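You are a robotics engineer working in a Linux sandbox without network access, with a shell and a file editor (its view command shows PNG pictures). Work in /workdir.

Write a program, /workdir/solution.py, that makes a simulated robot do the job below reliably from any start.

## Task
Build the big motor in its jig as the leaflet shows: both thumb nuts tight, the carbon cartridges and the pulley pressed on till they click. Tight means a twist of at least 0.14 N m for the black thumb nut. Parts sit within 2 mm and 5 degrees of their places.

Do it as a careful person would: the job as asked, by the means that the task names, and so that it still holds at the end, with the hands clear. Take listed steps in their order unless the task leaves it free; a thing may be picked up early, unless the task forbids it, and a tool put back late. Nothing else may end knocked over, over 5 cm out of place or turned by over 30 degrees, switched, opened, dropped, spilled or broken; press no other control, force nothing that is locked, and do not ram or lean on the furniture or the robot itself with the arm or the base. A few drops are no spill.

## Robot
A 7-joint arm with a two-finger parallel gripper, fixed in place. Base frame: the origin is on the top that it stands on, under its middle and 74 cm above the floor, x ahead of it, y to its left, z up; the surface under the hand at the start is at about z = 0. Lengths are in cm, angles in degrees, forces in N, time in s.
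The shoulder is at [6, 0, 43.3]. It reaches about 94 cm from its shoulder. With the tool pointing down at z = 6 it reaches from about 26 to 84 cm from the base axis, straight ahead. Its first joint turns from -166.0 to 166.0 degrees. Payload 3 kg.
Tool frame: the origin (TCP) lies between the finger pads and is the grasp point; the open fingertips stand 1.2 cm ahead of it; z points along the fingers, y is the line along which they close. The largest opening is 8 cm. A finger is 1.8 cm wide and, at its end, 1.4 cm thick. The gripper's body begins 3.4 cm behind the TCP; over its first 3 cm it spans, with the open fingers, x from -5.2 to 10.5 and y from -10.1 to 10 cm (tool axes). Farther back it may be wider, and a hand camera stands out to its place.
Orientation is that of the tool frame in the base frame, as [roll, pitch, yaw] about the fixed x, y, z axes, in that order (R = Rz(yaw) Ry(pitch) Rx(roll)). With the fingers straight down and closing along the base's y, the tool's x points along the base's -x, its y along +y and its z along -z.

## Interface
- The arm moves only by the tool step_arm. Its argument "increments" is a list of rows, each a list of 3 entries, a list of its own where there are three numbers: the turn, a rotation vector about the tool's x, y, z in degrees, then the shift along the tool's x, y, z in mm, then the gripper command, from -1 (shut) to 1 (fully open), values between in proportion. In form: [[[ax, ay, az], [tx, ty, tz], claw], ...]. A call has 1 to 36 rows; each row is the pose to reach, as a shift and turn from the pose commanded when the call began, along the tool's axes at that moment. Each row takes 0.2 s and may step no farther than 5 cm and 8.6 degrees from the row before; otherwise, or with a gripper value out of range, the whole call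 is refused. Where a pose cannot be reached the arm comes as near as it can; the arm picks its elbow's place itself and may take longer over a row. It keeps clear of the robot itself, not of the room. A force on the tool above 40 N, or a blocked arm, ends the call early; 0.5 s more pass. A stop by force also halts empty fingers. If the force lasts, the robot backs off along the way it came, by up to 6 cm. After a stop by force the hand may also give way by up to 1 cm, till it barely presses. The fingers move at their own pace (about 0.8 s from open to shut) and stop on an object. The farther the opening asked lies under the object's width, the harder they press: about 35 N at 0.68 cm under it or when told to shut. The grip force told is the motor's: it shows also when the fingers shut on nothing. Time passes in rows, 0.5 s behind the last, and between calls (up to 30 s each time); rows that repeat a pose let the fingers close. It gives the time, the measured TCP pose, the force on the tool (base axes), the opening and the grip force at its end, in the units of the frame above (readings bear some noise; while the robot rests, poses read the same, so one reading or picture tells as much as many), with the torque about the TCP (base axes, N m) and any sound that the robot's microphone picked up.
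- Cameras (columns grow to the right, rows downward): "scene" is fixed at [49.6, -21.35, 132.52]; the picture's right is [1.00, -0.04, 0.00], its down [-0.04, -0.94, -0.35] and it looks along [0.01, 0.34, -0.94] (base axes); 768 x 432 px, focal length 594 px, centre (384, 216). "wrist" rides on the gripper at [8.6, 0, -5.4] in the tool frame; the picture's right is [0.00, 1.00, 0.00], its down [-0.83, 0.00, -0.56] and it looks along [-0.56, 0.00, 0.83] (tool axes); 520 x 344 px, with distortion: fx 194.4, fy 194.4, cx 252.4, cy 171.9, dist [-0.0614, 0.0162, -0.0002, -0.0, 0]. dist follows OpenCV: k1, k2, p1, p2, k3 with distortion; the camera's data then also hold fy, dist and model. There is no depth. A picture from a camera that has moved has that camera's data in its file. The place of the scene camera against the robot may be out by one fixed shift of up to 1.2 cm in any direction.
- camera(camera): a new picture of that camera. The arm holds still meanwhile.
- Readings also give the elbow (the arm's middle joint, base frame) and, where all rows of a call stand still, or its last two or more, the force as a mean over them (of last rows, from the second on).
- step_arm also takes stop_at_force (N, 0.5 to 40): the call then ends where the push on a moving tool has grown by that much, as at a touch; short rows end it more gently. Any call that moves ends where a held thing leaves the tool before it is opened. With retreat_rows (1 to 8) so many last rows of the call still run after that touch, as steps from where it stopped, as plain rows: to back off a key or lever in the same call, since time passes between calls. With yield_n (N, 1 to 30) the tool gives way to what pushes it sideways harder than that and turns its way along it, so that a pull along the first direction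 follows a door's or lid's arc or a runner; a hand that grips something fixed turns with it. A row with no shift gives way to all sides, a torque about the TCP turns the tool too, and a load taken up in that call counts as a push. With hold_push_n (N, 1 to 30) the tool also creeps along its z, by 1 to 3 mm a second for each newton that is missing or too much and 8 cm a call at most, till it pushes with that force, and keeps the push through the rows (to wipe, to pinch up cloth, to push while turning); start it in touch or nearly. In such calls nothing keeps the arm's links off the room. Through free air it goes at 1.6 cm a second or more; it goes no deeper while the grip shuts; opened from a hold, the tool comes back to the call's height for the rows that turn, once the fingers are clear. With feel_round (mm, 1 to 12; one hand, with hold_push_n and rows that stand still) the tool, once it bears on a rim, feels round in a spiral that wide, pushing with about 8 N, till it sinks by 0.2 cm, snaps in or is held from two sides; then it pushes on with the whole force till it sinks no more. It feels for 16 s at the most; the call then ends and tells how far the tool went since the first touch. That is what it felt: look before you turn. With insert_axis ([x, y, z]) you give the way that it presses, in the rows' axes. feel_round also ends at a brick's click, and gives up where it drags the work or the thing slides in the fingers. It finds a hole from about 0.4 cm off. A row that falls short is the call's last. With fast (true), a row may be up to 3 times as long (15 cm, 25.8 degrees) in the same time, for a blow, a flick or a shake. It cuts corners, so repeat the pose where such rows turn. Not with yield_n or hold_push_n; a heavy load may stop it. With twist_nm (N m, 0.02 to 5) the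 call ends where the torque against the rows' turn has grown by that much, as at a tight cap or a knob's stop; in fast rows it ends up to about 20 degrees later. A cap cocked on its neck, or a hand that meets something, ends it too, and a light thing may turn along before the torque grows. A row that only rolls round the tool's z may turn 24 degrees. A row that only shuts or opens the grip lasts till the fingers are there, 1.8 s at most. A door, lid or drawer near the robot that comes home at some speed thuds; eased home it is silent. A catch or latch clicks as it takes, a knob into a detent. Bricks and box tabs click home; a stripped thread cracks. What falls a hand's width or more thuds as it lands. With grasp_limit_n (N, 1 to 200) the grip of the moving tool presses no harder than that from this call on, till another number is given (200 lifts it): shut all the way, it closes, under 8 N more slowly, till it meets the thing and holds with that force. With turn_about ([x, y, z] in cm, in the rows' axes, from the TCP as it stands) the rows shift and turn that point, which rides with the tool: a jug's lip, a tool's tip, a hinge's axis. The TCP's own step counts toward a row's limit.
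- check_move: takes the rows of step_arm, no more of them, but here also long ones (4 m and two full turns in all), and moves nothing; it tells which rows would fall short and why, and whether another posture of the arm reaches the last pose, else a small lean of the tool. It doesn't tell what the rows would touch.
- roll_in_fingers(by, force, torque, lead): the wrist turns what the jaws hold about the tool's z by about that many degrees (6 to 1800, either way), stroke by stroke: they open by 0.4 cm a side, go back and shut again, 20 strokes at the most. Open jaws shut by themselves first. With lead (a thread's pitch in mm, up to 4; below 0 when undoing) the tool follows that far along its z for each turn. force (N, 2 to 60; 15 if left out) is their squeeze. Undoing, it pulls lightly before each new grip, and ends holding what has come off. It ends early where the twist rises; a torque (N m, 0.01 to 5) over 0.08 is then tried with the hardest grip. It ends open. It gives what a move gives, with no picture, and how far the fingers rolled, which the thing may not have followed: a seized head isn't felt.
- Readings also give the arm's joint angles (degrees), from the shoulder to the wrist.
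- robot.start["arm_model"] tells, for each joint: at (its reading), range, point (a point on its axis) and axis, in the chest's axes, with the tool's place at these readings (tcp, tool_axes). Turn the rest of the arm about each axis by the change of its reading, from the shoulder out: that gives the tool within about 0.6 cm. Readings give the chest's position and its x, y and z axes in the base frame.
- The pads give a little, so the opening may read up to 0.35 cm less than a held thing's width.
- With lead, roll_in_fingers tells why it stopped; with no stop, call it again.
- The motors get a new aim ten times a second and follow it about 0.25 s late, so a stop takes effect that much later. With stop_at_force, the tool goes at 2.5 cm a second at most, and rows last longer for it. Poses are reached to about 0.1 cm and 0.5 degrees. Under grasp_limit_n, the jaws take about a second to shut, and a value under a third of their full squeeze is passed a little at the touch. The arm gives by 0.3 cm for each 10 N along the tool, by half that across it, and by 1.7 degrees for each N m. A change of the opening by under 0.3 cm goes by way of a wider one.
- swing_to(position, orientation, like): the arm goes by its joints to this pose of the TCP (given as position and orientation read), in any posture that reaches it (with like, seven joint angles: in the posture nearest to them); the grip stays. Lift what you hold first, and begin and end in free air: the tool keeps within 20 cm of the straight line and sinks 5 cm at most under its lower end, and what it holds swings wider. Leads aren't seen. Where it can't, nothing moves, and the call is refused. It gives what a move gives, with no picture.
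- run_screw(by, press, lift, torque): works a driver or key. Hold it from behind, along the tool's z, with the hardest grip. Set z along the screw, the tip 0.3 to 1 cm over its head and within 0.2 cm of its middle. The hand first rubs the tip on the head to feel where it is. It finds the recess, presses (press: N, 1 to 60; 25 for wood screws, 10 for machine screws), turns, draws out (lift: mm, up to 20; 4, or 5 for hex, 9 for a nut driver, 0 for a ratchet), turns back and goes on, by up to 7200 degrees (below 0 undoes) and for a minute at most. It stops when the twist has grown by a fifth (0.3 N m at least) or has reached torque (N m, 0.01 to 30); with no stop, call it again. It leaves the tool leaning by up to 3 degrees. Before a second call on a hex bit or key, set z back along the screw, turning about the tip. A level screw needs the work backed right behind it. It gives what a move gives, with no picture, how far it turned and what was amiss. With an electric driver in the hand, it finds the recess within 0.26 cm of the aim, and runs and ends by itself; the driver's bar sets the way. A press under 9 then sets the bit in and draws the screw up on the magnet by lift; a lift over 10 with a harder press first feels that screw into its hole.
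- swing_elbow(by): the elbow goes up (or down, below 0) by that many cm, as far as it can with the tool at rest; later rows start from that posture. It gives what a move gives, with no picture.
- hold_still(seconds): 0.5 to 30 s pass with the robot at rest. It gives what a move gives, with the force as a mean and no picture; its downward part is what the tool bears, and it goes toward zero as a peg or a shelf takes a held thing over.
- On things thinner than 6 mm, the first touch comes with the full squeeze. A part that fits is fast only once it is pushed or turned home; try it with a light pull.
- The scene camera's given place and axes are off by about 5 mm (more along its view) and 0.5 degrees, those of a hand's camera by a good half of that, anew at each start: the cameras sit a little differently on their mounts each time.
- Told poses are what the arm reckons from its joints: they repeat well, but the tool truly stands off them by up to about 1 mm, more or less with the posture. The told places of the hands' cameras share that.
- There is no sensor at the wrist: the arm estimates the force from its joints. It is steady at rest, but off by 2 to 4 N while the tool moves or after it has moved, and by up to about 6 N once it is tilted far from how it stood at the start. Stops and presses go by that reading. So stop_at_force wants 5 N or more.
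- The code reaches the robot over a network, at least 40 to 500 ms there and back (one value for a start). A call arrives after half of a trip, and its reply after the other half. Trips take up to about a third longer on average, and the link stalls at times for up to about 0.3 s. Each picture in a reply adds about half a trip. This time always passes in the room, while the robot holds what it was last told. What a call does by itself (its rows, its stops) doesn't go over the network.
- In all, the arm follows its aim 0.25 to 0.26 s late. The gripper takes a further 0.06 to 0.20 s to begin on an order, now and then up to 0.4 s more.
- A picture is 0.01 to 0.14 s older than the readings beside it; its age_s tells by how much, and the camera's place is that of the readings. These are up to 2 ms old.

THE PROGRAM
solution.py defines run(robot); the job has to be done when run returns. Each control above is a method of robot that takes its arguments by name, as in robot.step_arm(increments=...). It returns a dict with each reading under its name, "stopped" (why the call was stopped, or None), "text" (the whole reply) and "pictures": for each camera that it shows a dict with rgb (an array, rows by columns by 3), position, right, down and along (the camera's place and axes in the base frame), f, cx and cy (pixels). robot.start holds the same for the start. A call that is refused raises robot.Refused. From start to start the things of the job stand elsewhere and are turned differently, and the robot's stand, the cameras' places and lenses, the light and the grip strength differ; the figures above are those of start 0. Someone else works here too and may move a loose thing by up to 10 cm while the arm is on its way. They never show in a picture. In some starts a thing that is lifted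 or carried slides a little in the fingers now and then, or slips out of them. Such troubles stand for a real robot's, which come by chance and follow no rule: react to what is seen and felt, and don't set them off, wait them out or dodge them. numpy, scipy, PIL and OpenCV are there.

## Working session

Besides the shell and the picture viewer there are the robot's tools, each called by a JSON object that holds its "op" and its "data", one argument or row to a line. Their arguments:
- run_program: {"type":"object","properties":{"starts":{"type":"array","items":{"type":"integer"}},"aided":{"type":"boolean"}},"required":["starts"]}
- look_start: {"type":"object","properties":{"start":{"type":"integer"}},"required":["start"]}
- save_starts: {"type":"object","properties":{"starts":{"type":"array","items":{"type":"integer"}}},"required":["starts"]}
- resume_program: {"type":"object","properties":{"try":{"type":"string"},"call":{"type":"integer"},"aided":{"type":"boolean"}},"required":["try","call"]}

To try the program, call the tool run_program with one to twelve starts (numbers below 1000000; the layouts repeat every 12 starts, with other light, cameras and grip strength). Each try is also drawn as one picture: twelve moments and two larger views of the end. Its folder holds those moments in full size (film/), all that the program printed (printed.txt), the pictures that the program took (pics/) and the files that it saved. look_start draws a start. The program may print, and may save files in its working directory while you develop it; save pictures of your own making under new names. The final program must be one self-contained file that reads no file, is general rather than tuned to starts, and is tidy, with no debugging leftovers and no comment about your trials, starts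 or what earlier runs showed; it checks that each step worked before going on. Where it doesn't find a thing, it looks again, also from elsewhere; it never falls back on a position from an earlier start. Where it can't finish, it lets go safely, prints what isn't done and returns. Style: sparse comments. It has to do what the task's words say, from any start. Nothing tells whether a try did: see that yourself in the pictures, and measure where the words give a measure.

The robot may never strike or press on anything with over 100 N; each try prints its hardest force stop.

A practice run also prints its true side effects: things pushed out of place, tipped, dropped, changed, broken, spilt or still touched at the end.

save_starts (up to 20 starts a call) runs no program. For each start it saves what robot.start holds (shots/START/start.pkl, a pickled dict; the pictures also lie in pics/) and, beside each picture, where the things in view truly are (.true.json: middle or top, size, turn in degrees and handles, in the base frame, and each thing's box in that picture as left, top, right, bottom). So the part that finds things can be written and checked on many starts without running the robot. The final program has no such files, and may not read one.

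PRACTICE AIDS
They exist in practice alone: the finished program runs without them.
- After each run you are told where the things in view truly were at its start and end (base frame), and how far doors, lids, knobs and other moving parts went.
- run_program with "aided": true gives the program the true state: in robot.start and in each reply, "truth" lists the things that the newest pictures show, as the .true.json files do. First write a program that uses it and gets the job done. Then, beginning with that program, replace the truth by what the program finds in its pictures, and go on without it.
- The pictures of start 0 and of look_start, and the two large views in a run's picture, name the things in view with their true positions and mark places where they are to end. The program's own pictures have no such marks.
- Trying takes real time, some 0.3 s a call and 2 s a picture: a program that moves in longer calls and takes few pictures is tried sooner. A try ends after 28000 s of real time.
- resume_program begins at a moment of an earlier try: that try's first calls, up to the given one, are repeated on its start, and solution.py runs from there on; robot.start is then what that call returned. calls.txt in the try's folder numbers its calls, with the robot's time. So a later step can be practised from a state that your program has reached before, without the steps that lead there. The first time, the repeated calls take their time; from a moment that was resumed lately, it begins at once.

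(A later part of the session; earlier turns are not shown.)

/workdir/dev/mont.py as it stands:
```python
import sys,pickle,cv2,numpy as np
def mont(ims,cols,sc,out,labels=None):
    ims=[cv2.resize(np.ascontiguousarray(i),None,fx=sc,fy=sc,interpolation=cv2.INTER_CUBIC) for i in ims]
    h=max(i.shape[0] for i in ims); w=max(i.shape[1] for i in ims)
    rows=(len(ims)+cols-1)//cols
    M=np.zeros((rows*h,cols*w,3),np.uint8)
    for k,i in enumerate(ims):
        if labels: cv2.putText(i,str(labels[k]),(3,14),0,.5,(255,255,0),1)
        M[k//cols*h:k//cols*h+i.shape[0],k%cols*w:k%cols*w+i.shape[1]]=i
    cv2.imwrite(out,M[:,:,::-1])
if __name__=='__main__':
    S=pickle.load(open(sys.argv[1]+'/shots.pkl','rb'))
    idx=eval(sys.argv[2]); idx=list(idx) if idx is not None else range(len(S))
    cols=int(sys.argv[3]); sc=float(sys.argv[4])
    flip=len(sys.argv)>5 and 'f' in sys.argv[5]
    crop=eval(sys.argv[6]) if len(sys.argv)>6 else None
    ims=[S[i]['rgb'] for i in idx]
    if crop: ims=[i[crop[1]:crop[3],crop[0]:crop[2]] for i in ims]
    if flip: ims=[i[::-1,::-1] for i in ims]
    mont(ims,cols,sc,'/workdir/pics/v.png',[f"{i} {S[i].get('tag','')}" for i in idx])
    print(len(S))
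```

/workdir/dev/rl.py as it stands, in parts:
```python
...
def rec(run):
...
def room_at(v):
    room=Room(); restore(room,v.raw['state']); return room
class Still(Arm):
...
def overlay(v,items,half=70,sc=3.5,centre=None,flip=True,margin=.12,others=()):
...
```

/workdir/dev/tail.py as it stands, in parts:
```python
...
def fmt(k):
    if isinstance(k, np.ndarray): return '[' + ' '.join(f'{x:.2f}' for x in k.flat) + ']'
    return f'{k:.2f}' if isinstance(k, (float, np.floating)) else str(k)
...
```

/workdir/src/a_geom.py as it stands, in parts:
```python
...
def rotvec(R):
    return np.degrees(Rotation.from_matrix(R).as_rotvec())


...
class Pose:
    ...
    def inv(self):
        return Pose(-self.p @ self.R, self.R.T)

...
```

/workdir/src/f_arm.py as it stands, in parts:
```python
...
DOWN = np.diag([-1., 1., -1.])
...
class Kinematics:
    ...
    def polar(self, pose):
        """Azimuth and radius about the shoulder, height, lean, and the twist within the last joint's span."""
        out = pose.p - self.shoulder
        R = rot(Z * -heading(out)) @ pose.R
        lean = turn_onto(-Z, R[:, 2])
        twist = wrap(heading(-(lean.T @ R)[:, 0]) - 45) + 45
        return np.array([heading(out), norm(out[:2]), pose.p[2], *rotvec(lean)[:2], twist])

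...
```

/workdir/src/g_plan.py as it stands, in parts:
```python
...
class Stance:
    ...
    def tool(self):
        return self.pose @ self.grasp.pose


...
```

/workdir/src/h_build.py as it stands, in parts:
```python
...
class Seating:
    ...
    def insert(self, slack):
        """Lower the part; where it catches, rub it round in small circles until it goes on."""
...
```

View /workdir/pics/v.png

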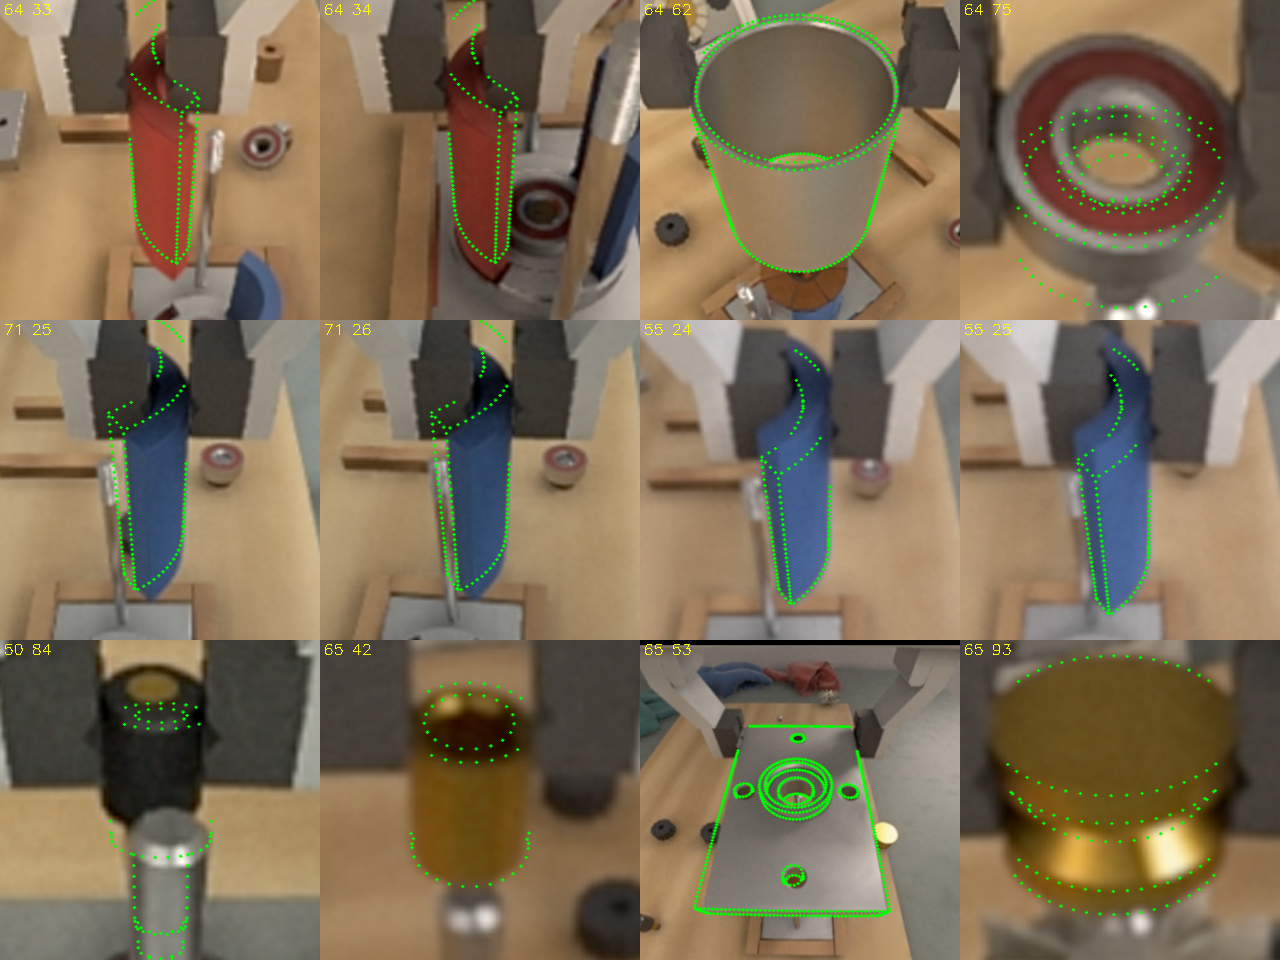

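```bash
cd /workdir; python3 - <<'E'
import sys; sys.path.insert(0,'dev')
from rl import *
A=rec('025_start75'); B=rec('025_start77')
ims=[]
for V,idx in ((A,(78,81,84)),(B,(64,65,71))):
    for i in idx:
        v=V[i]; ims.append(overlay(v,list(v.fits)[:1],110,1.9,v.tool(Z*1.)))
mont(ims,3,1,'/workdir/pics/v.png',['75:78','81','84','77:64','65','71'])
for V,i in ((A,78),(B,64)):
    a=Still(V[i]); print(fmt(a.in_hand.inv().p), fmt(rotvec(a.in_hand.inv().R@DOWN.T)))
E
```

```text
[0.18 0.10 1.58] [27.78 -0.19 177.70]
[3.39 0.01 1.37] [0.18 0.08 0.18]
```

View /workdir/pics/v.png

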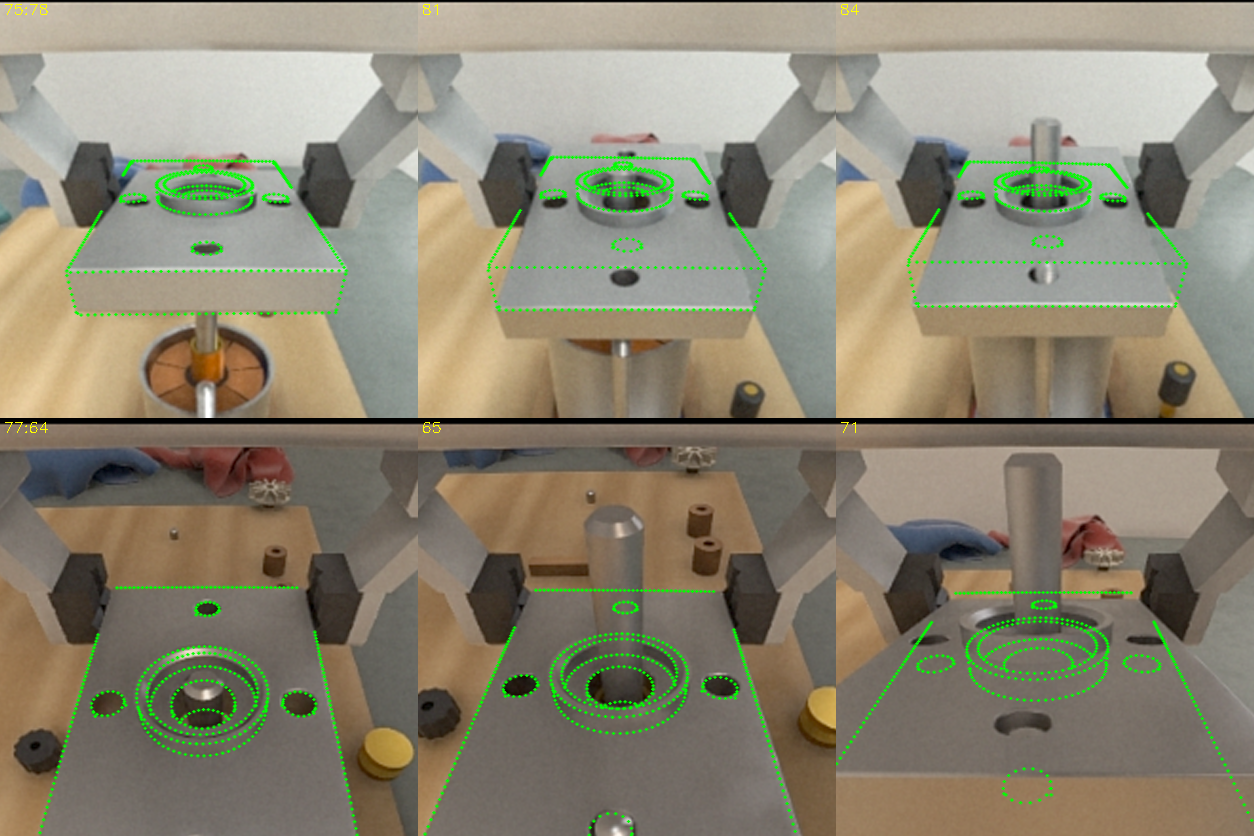

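```bash
cd /workdir; sed -n 36,58p runs/025_start78/log.txt | cut -c1-200; grep -n -B3 -A3 "passed its limit" runs/025_start78/calls.txt | cut -c1-260 | head -20; cat dev/tail.py | head -70
```

```text
  TRUE [-0.05 0.08 0.07] -31.00 0 #23
STEP 1 blue pole piece call 110 t 182.30 cpu 54.06 MB 262 [5, 26, 22, 132, -22, 25, 5] #23
 exam [1.14 4.15 -0.02] tilt 90.09 q 0.79 h 0.89 0.89 137 last [-0.00 -0.00 0.00] #24
  study 0.86 0.77 0.86 0.77 False 2 #25
 exam [-0.02 -0.00 0.02] tilt 90.07 q 0.80 h 0.86 0.85 143 last [-0.01 -0.00 0.00] #25
 plan False w 4.20 ov 0.80 lean 22.59 4.45 lean 36.00 4.46 [47.07 9.46 2.37] #25
  study 0.80 0.69 0.80 0.69 False 2 #26
 exam [0.06 -0.01 0.03] tilt 90.10 q 0.78 h 0.80 0.80 160 last [0.01 -0.00 0.00] #26
 grip [-0.03 0.00 -0.02] 4.16 4.20 [0.40 -2.10 1.70] #26
 inhand 1.41 0.96 [0.02 -0.00 -0.03] [-0.16 0.11 0.52] w 4.16 #27
 put [-0.01 -0.03 0.08] [3.20 -1.90 0.80] #27
   STOPPED stops so far: 1, the hardest at 40 N | stopped in row 17: the force on the tool passed its limit at 40 N (the readings are from after the stop); the commanded pose is now the measured one #
  swung [-121.00 -99.60 126.10 124.90 44.00 76.30 -12.40] [-128.2, -74.4, 130.4, 125.9, 34.2, 69.9, -5.6] (33.30874782150109, 74.86524109046645) stops so far: 1, the hardest at 40 N | stopped in row 1
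  swung [-115.10 -120.10 111.20 136.50 22.70 79.00 -9.70] [-59.7, -12.9, 2.3, 144.4, 0.5, 48.6, -45.4] (0.056731356339842345, 0.20001390203924743) stops so far: 1, the hardest at 40 N #27
  study 0.43 0.38 0.52 0.40 True 2 #28
 exam [-0.12 0.10 -0.29] tilt 90.01 q 0.79 h 0.43 0.43 142 last [-0.01 -0.00 -0.00] #28
  study 0.75 0.70 0.75 0.70 False 2 #29
 exam [-1.54 -3.98 0.06] tilt 89.99 q 0.85 h 0.75 0.85 143 last [0.00 -0.01 -0.00] #29
 plan False w 3.48 ov 1.88 lean -30.01 2.53 lean 60.00 7.82 [47.32 6.05 -0.02] #29
  study 0.76 0.71 0.76 0.71 False 2 #30
 exam [-0.01 -0.02 0.00] tilt 89.70 q 0.85 h 0.76 0.78 212 last [-0.01 -0.01 0.00] #30
 grip [0.00 -0.03 0.02] 3.48 3.48 [1.30 -0.60 0.50] #30
 inhand 1.33 0.87 [-0.00 0.02 -0.02] [-0.24 0.13 -0.72] w 3.48 #31


import ctypes, pickle, time, traceback, resource
NAMES = {'ball bearing': BEARING, 'blue pole piece': BLUE_POLE, 'red pole piece': RED_POLE, 'armature': ARMATURE, 'brass spacer': SPACER,
         'steel motor housing': HOUSING, 'motor end plate': PLATE, 'black thumb nut': NUT, 'carbon cartridge': CARTRIDGE,
         'white impeller': IMPELLER, 'brass pulley': PULLEY}
KINDS = {k.name: k for k in KIT}
class D:
    shots, calls, step, aided, truth = 0, 0, 'jig', False, []
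def fmt(k):
    if isinstance(k, np.ndarray): return '[' + ' '.join(f'{x:.2f}' for x in k.flat) + ']'
    return f'{k:.2f}' if isinstance(k, (float, np.floating)) else str(k)
def note(*a):
    with open('log.txt', 'a') as f: print(*map(fmt, a), f'#{D.shots - 1}', file=f)
def record(*a):
    with open('rec.pkl', 'ab') as f: pickle.dump(a, f)
def fitted(kind, pose): record('fit', D.shots - 1, kind.name, pose.p, pose.R)
def anchored(jig, arm): record('jig', D.shots - 1, jig.p, jig.R)
def tail(rep):
    return ' | '.join(k for k in rep['text'].split('\n') if not k.startswith(('t:', 'position', 'orientation', 'wrist_force', 'mean force', 'ft_torque', 'grip', 'joint', 'elbow', 'chest', 'truth')))[:300]
def truth_of(arm, thing):
    us = [u for u in D.truth if NAMES.get(u['name']) is thing.kind]
    if us:
        u = min(us, key=lambda u: norm(u['centre'] - thing.middle))
        note('  TRUE', (u['centre'] - thing.middle) @ arm.room.jig.R, u['yaw'], u['tilt'])
def quality_of(room, thing, view):
    F = Finder(room, [view]); F.focus(thing.kind, thing); F.judge(thing); return np.array([thing.quality, thing.seen])
def state(arm):
    room = arm.room
    return dict(jig=room.jig and (room.jig.p, room.jig.R), wood=getattr(room, 'wood', None), aim=(arm.aim.p, arm.aim.R),
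                opening=arm.opening, squeeze=arm.squeeze, lens=(arm.lens.p, arm.lens.R), clicks=arm.clicks,
                parts=[(t.kind.name, t.pose.p, t.pose.R, t.fitted, t.moves, t.misses) for t in room.parts],
                held=room.parts.index(room.held) if room.held in room.parts else None, in_hand=arm.in_hand and (arm.in_hand.p, arm.in_hand.R))
def restore(room, s):
    room.set_jig(Pose(*s['jig'])); room.wood = s['wood']; room.parts = []
    for n, p, R, f, mv, ms in s['parts']:
        t = Thing(KINDS[n].shape, Pose(p, R), KINDS[n]); t.fitted, t.moves, t.misses = f, mv, ms; room.parts.append(t)
    room.held = None if s['held'] is None else room.parts[s['held']]
def mark(b, step):
    D.step = step.name
    pickle.dump(dict(state(b.arm), step=STEPS.index(step), leads=b.lookout.leads, calls=D.calls), open(f'state{D.calls}.pkl', 'wb'))
    note('STEP', STEPS.index(step), step.name, 'call', D.calls, 't', b.arm.reply['t'], 'cpu', time.process_time(), 'MB', resource.getrusage(0).ru_maxrss // 1024, np.round(b.arm.reply['joint angles']).astype(int).tolist())
_look = Arm.look
def look(self):
    v = _look(self); c = v.camera
    D.shots += 1
    if D.aided: D.truth = self.robot.hold_still(seconds=.5).get('truth', [])
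    record('shot', D.shots - 1, dict(rgb=v.rgb.astype(np.uint8), position=c.p, right=c.R[:, 0], down=c.R[:, 1], along=c.R[:, 2], f=v.focal[0], fy=v.focal[1],
           cx=v.centre[0] + .5, cy=v.centre[1] + .5, dist=v.dist, p=v.tool.p, R=v.tool.R, w=v.width, tag=D.step, state=state(self), truth=D.truth, t=self.reply['t']))
    return v
Arm.look = look
class Count:
    def __init__(s, r):
        s.r, s.start, s.Refused = r, r.start, r.Refused
        if 'wrist' not in r.start['pictures']: s.start = pickle.load(open('/workdir/shots/2/start.pkl', 'rb'))
    def __getattr__(s, k):
        def f(**kw):
            D.calls += 1; ctypes.CDLL(None).malloc_trim(0); r = getattr(s.r, k)(**kw)
            if r.get('heard'): note('   HEARD', r.get('heard'), r['t'])
            if r.get('stopped') and 'as much as was asked' not in r['text']: note('   STOPPED', tail(r))
            return r
        return f
RESUME = None
_run = run
def run(robot):
    D.aided = 'truth' in robot.start
    robot = Count(robot)
    try:
        if RESUME:
            s = pickle.load(open(RESUME, 'rb')); D.calls = s['calls']
```

```bash
cd /workdir; grep -n "" runs/025_start78/calls.txt | sed -n 125,165p | cut -c1-220; python3 - <<'E'
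import sys; sys.path.insert(0,'dev')
from rl import *
V=rec('025_start78')
for i in (24,25,26,27,28):
    v=V[i]; print(i,v.raw['t'],fmt(v.tool.p),fmt(v.tool.axis),fmt(Still(v).kinematics.polar(v.tool)))
print(fmt(room_at(V[27]).jig.p),room_at(V[27]).jig.yaw)
E
tail -15 runs/025_start78/printed.txt
```

```text
125:125 222.1 s step_arm
126:126 223.2 s step_arm
127:127 227.7 s step_arm
128:128 227.9 s camera
129:129 229.2 s hold_still
130:130 231.0 s step_arm
131:131 233.5 s step_arm
132:132 234.6 s step_arm
133:133 235.5 s step_arm
134:134 236.8 s step_arm
135:135 238.1 s step_arm
136:136 239.3 s step_arm
137:137 240.6 s step_arm
138:138 245.3 s step_arm
139:139 245.5 s check_move
140:140 246.8 s step_arm
141:141 248.3 s step_arm
142:142 249.4 s step_arm
143:143 252.5 s step_arm
144:144 256.5 s swing_to
145:145 261.9 s step_arm
146:146 262.1 s camera
147:147 263.4 s hold_still
148:148 264.3 s check_move
149:149 269.7 s step_arm
150:150 270.1 s camera
151:151 271.4 s hold_still
152:152 278.5 s step_arm
153:153 278.7 s camera
154:154 280.0 s hold_still
155:155 283.5 s step_arm
156:156 285.4 s step_arm
157:157 287.3 s step_arm
158:158 288.4 s step_arm
159:159 295.5 s step_arm
160:160 295.7 s camera
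161:161 297.0 s hold_still
162:162 298.9 s step_arm
163:163 301.6 s step_arm
164:164 302.9 s step_arm
165:165 303.7 s step_arm
24 190.2 [26.19 9.55 7.10] [-0.46 0.19 -0.87] [25.34 22.34 7.10 22.12 19.96 132.24]
25 198.3 [24.30 14.77 7.51] [-0.23 -0.36 -0.91] [38.93 23.52 7.51 -7.96 23.59 198.22]
26 213.5 [22.55 11.33 4.03] [-0.38 0.10 -0.92] [34.42 20.06 4.03 17.14 15.03 -49.00]
27 227.7 [47.16 7.20 4.50] [-0.57 0.16 -0.81] [9.94 41.79 4.50 15.69 32.40 -25.43]
28 261.9 [45.94 8.55 8.71] [0.13 -0.23 -0.97] [12.10 40.85 8.71 -14.56 -4.36 105.93]
[51.04 25.42 -0.02] -0.03870961488090123
The motor is built.
```

```bash
cd /workdir; cat dev/chain.py; cat src/d_room.py; sed -n 70,100p dev/tail.py
```

```text
"""chain.py SEED N : can a dropped part be brought to its place by regrasps? (planning only)"""
import sys; sys.path.insert(0,'/workdir/dev')
import glob,pickle,time
for f in sorted(glob.glob('/workdir/src/*.py'))+['/workdir/dev/devhead_old.py','/workdir/dev/truth.py']:
    exec(compile(open(f).read(),f,'exec'))
def note(*a): pass
seed,N=int(sys.argv[1]),int(sys.argv[2]); ONLY=[int(k) for k in sys.argv[3:]]
class R: pass
res=[]
for n in range(N):
    rng=np.random.default_rng(seed*1000+n)
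    L=rng.integers(12); k=rng.choice(ONLY or [i for i,s in enumerate(STEPS) if hasattr(s,'kind')]); step=STEPS[k]
    r=R(); r.start=pickle.load(open(f'/workdir/shots/{L}/start.pkl','rb')); b=Builder(r); room=b.room; true_room(room,L)
    for t in room.parts:
        if t.kind is BEARING: t.pose.p[2]=PEG_SHOULDER
        elif abs(t.pose.axis[2])>.999: t.pose.p[2]+=room.floor(t.middle,.3)-t.pose(t.shape.hull)[:,2].min()
    near=lambda kind:min(room.loose(kind),key=lambda t:norm(t.middle-room.jig.p))
    for s in STEPS[:k]:
        if hasattr(s,'kind'): t=near(s.kind); t.pose,t.fitted=room.jig@s.place,True
    t=near(step.kind); home=t.middle
    rests=[q for q in t.kind.rests if (t.kind.name,round(q[2,0],2),round(q[2,2],2)) not in [(c+' pole piece',.97,0) for c in('red','blue')]+[('end plate',0,0)]]
    for _ in range(200):
        rest=rests[rng.integers(len(rests))]; xy=(home+rng.random()**2*(room.jig.p-home))[:2]+rng.normal(size=2)*2.5
        P=np.r_[xy,0]; t.pose=t.kind.resting(rot(Z*rng.uniform(0,360))@rest,xy,room.floor(P))
        H=t.pose(t.shape.hull)
        if room.gap(t)>.02 and (H[:,2]-room.floor(H)).min()>-.02 and STAND.distance(t.middle*(1,1,0)+8*Z)>2: break
    first=(t.pose.R[2].round(2),room.jig.local(t.middle).round(1),round(room.gap(t),1)); seq=[]; t0=time.process_time(); ok=False
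    for _ in range(6):
        try: s,e,site,fin=b.plan(t,step)
        except Trouble: seq.append('STUCK'); break
        seq.append('%.1f/%d/%d'%(s.grasp.hold.width,angle(s.tool.axis,-Z),angle(e.tool.axis,-Z)))
        if fin: ok=True; break
        q=max(rests+[rot(Y*180)]*t.kind.reversible,key=lambda q:q[2]@e.pose.R[2] if t.kind.turns else -abs(angle(q[2],Z)-angle(e.pose.R[2],Z)))
        Rn=turn_onto(e.pose.R@q[2],Z)@e.pose.R if t.kind.turns else rot(Z*heading(e.pose.axis))@q
        m=e.pose(t.shape.middle); t.pose=t.kind.resting(Rn,m[:2],room.floor(m)); t.moves+=1
    res.append((ok,len(seq)))
    if not ok or len(seq)>3: print(n,'L',L,step.name,*first,seq,round(time.process_time()-t0),flush=True)
print('ok',sum(k[0] for k in res),'of',N,'moves',np.bincount([k[1] for k in res if k[0]]))


# ---------------------------------------------------------------- what stands where

class Thing:
    def __init__(self, shape, pose, kind=None):
        self.shape, self.pose, self.kind = shape, pose, kind
        self.fitted, self.moves, self.misses, self.hits = False, 0, 0, np.zeros(0)

    @property
    def middle(self):
        return self.pose(self.shape.middle)

    @property
    def share(self):
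        """How much of the part's edges the last fit found where they should be."""
        return self.hits.sum() / max(len(self.hits), 1)

    @property
    def doubtful(self):
        return self.misses > 1


class Room:
    def __init__(self):
        self.jig, self.parts, self.fixed, self.held = None, [], [], None
        self.solids = [(STAND, Pose()), (PEDESTAL, Pose())]

    def set_jig(self, jig):
        self.jig = jig
        self.fixed = [Thing(BELL, jig)] + [Thing(shape, jig @ pose) for shape, pose in FIXTURES]
        self.solids = self.solids[:2] + [(k, jig) for k in (LEAFLET, *RAGS)]

    def things(self, *without):
        return [k for k in self.fixed + self.parts if k is not self.held and k not in without]

    def loose(self, kind=None):
        return [k for k in self.parts if not k.fitted and k is not self.held and kind in (None, k.kind)]

    def lacks(self, kind):
        return sum(k.kind is kind and not k.doubtful for k in self.parts) < KIT[kind]

    def floor(self, P, margin=0.):
        """Height of the board or the table under these points."""
        if self.jig is None:
            return np.full(np.shape(P)[:-1], BOARD_TOP)
        inside = BOARD.distance(self.jig.local(P) * (1, 1, 0)) < margin
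        return self.jig.p[2] + BOARD_TOP * inside

    def gap(self, new):
        """How far a part would keep off the other things; below zero it reaches into one."""
        P = new.pose(new.shape.cloud)
        return min((k.shape.distance(k.pose.local(P)).min() for k in self.things(new)
                    if norm(k.middle - new.middle) < k.shape.radius + new.shape.radius + 1), default=1.)

    def has_room_for(self, new):
        return self.gap(new) > -.3

    def supports(self, thing):
        """Whether the part touches the ground or some other thing."""
        P = thing.pose(thing.shape.hull)
        sunk, above = ((P[:, 2] - self.floor(P, margin)).min() for margin in (-.3, .3))
        return sunk > -.3 and (above < .25 or self.gap(thing) < .3)

    def raises(self, thing):
        """Whether the part rests on something other than the ground."""
        return bool(thing.pose(thing.shape.hull)[:, 2].min() > self.floor(thing.middle, 2) + .5)

    def before(self, thing):
        return lambda view: self.in_the_way(view.camera.p, thing.middle, thing.shape.radius, thing)

    def in_the_way(self, eye, point, radius, *without):
        """The things that may hide something of a ball at this point."""
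        ray, found = unit(eye - point), []
        for thing in self.things(*without):
            along = max(0., (thing.middle - point) @ ray)
            if norm(thing.middle - point - along * ray) < radius + thing.shape.radius:
                found.append(thing)
        return found


class Obstacles:
    """All that the hand could touch near a place, for quick tests."""
    RIMS = {k: k.rims(.7) for k in (BOARD, STAND, PEDESTAL, LEAFLET, *RAGS)}

    def __init__(self, room, near, reach=20., without=(), extra=()):
        self.room = room
        clouds = [k.pose(k.shape.cloud) for k in room.things(*without) + list(extra)]
        clouds += [pose(self.RIMS[solid]) for solid, pose in room.solids]
        edge = room.jig(self.RIMS[BOARD]) if room.jig else np.zeros((0, 3))
        self.cloud, self.edge = (P[np.linalg.norm((P - near)[:, :2], axis=1) < reach] for P in (np.vstack(clouds), edge))

    def ground(self, tool, width):
        """How far the hand keeps off the table and the board; its body needs a little more than the fingers."""
        tips, body, Q = tool(finger_corners(width)), tool(BODY_CORNERS), tool.local(self.edge)
        tips, body = ((P[:, 2] - self.room.floor(P, .1)).min() for P in (tips, body))
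        return min(tips, finger_distance(Q, width) - .1, body - .15, body_distance(Q) - .2)

    def gaps(self, tool, width, sweep=(Z * 0,)):
        """How far the fingers and the hand's body keep off, with the hand shifted by each of `sweep`."""
        sweep = np.array(sweep)[:, None]
        Q = tool.local(self.cloud - sweep).reshape(-1, 3)
        tips, body = finger_distance(Q, width), body_distance(Q)
        corners = (tool(np.vstack([finger_corners(width), BODY_CORNERS])) + sweep).reshape(-1, 3)
        return tips, min(body, *[solid.distance(pose.local(corners)).min() for solid, pose in self.room.solids])

    def room_for(self, shape, pose):
        Q = pose.local(self.cloud)
        return shape.distance(Q[np.linalg.norm(Q - shape.middle, axis=1) < shape.radius + 4]).min(initial=4.)
            s = pickle.load(open(RESUME, 'rb')); D.calls = s['calls']
            def found(self): return []
            def init(b, robot, _init=Builder.__init__):
                _init(b, robot); a = b.arm; restore(b.room, s); a.read(robot.hold_still(seconds=.5))
                a.aim, a.opening, a.squeeze, a.lens = Pose(*s['aim']), s['opening'], s['squeeze'], Pose(*s['lens'])
                b.lookout.leads, b.lookout.find_jig = s['leads'], lambda: []
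                def once(views=(),**k): del b.lookout.survey
                b.lookout.survey = once
                b.first = s['step']
            Builder.__init__ = init
            _attempt = Builder.attempt
            Builder.attempt = lambda b, step: STEPS.index(step) < b.first or _attempt(b, step)
        _run(robot)
    except BaseException:
        traceback.print_exc(); note('CRASH', traceback.format_exc()[-900:])
    note('END call', D.calls, 'cpu', time.process_time(), 'MB', resource.getrusage(0).ru_maxrss // 1024)
```

```bash
cd /workdir; cat dev/ed.py; cat dev/mk.sh; grep -n "def turned" -A6 src/a_geom.py; grep -n "def moved" -A3 src/a_geom.py; ls runs/025_start73/state*; sed -n 40,60p runs/025_start73/log.txt | cut -c1-160
```

```text
import os; os.chdir('/workdir')
def sub(f,a,b):
    s=open(f).read()
    if a not in s: print('NOT FOUND',f,a[:70]); return
    open(f,'w').write(s.replace(a,b,1))
def cut(f,a,b,new):
    s=open(f).read()
    if a not in s or b not in s[s.index(a):]: print('NOT FOUND',f,a[:70]); return
    i=s.index(a); j=s.index(b,i) if b else len(s); open(f,'w').write(s[:i]+new+s[j:])
#!/bin/bash
# dev build; optional argument: state file to resume from
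cd /workdir; cat src/*.py dev/tail.py > solution.py
[ -n "$1" ] && sed -i "s#^RESUME = None#RESUME = '/workdir/$1'#" solution.py
python3 -m py_compile solution.py && python3 -m pyflakes solution.py 2>/dev/null | head; date
73:    def turned(self, v, about=None):
74-        R, about = rot(v), self.p if about is None else about
75-        return Pose(about + R @ (self.p - about), R @ self.R)
76-
77-    def toward(self, other, share):
78-        return Pose(self.p + share * (other.p - self.p), self.R @ rot(share * rotvec(self.R.T @ other.R)))
79-
70:    def moved(self, shift):
71-        return Pose(self.p + shift, self.R)
72-
73-    def turned(self, v, about=None):
runs/025_start73/state134.pkl
runs/025_start73/state150.pkl
runs/025_start73/state174.pkl
runs/025_start73/state191.pkl
runs/025_start73/state235.pkl
runs/025_start73/state279.pkl
runs/025_start73/state71.pkl
  study 0.77 0.71 0.77 0.72 False 2 #25
 exam [0.16 0.05 0.08] tilt 0.32 q 0.72 h 0.77 0.78 175 last [-0.00 0.01 0.00] #25
 grip [0.02 0.03 0.00] 3.47 3.48 [-1.50 0.90 0.60] #25
   STOPPED stopped in row 20: the held thing left the tool; the commanded pose is now the measured one #25
TROUBLE the blue pole piece slipped out of the fingers 219.40 stopped in row 20: the held thing left the tool; the commanded pose is now the measured one [46.3,
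STEP 1 blue pole piece call 150 t 224.80 cpu 48.02 MB 776 [46, 35, -12, 109, -7, 68, -20] #25
 found blue pole piece [40.27 9.72 2.03] 0.01 0.57 #27
 gone blue pole piece [40.27 9.72 2.03] -0.15 1.00 #28
 found blue pole piece [40.05 8.86 0.54] 90.00 0.66 #28
 exam [2.18 -1.45 3.19] tilt 90.00 q 0.87 h 0.82 0.82 147 last [-0.00 -0.00 0.00] #29
  study 0.78 0.73 0.79 0.73 False 2 #30
 exam [0.01 -0.01 0.00] tilt 89.97 q 0.82 h 0.78 0.75 142 last [0.00 -0.01 0.00] #30
TROUBLE the blue pole piece can't be gripped where it is 251.40  [12.0, 25.8, 2.6, 151.5, 15.8, 12.2, -169.4] #30
STEP 1 blue pole piece call 174 t 288.00 cpu 81.51 MB 980 [14, 10, 0, 156, 11, 24, -165] #30
 exam [-0.00 0.02 0.01] tilt 89.95 q 0.78 h 0.73 0.73 142 last [0.00 -0.00 0.00] #31
  study 0.77 0.61 0.78 0.61 False 2 #32
 exam [0.03 -0.01 0.02] tilt 90.02 q 0.80 h 0.77 0.91 51 last [0.01 0.00 0.00] #32
TROUBLE the blue pole piece can't be gripped where it is 299.80  [32.7, 26.8, -5.5, 153.3, 59.0, 4.0, -31.4] #32
STEP 1 blue pole piece call 191 t 336.40 cpu 112.64 MB 1003 [57, 10, -35, 162, 28, 14, -6] #32
 exam [-4.16 -0.47 -0.04] tilt 89.99 q 0.78 h 0.86 0.85 143 last [0.00 0.00 -0.00] #41
  study 0.79 0.74 0.79 0.74 False 2 #42
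```

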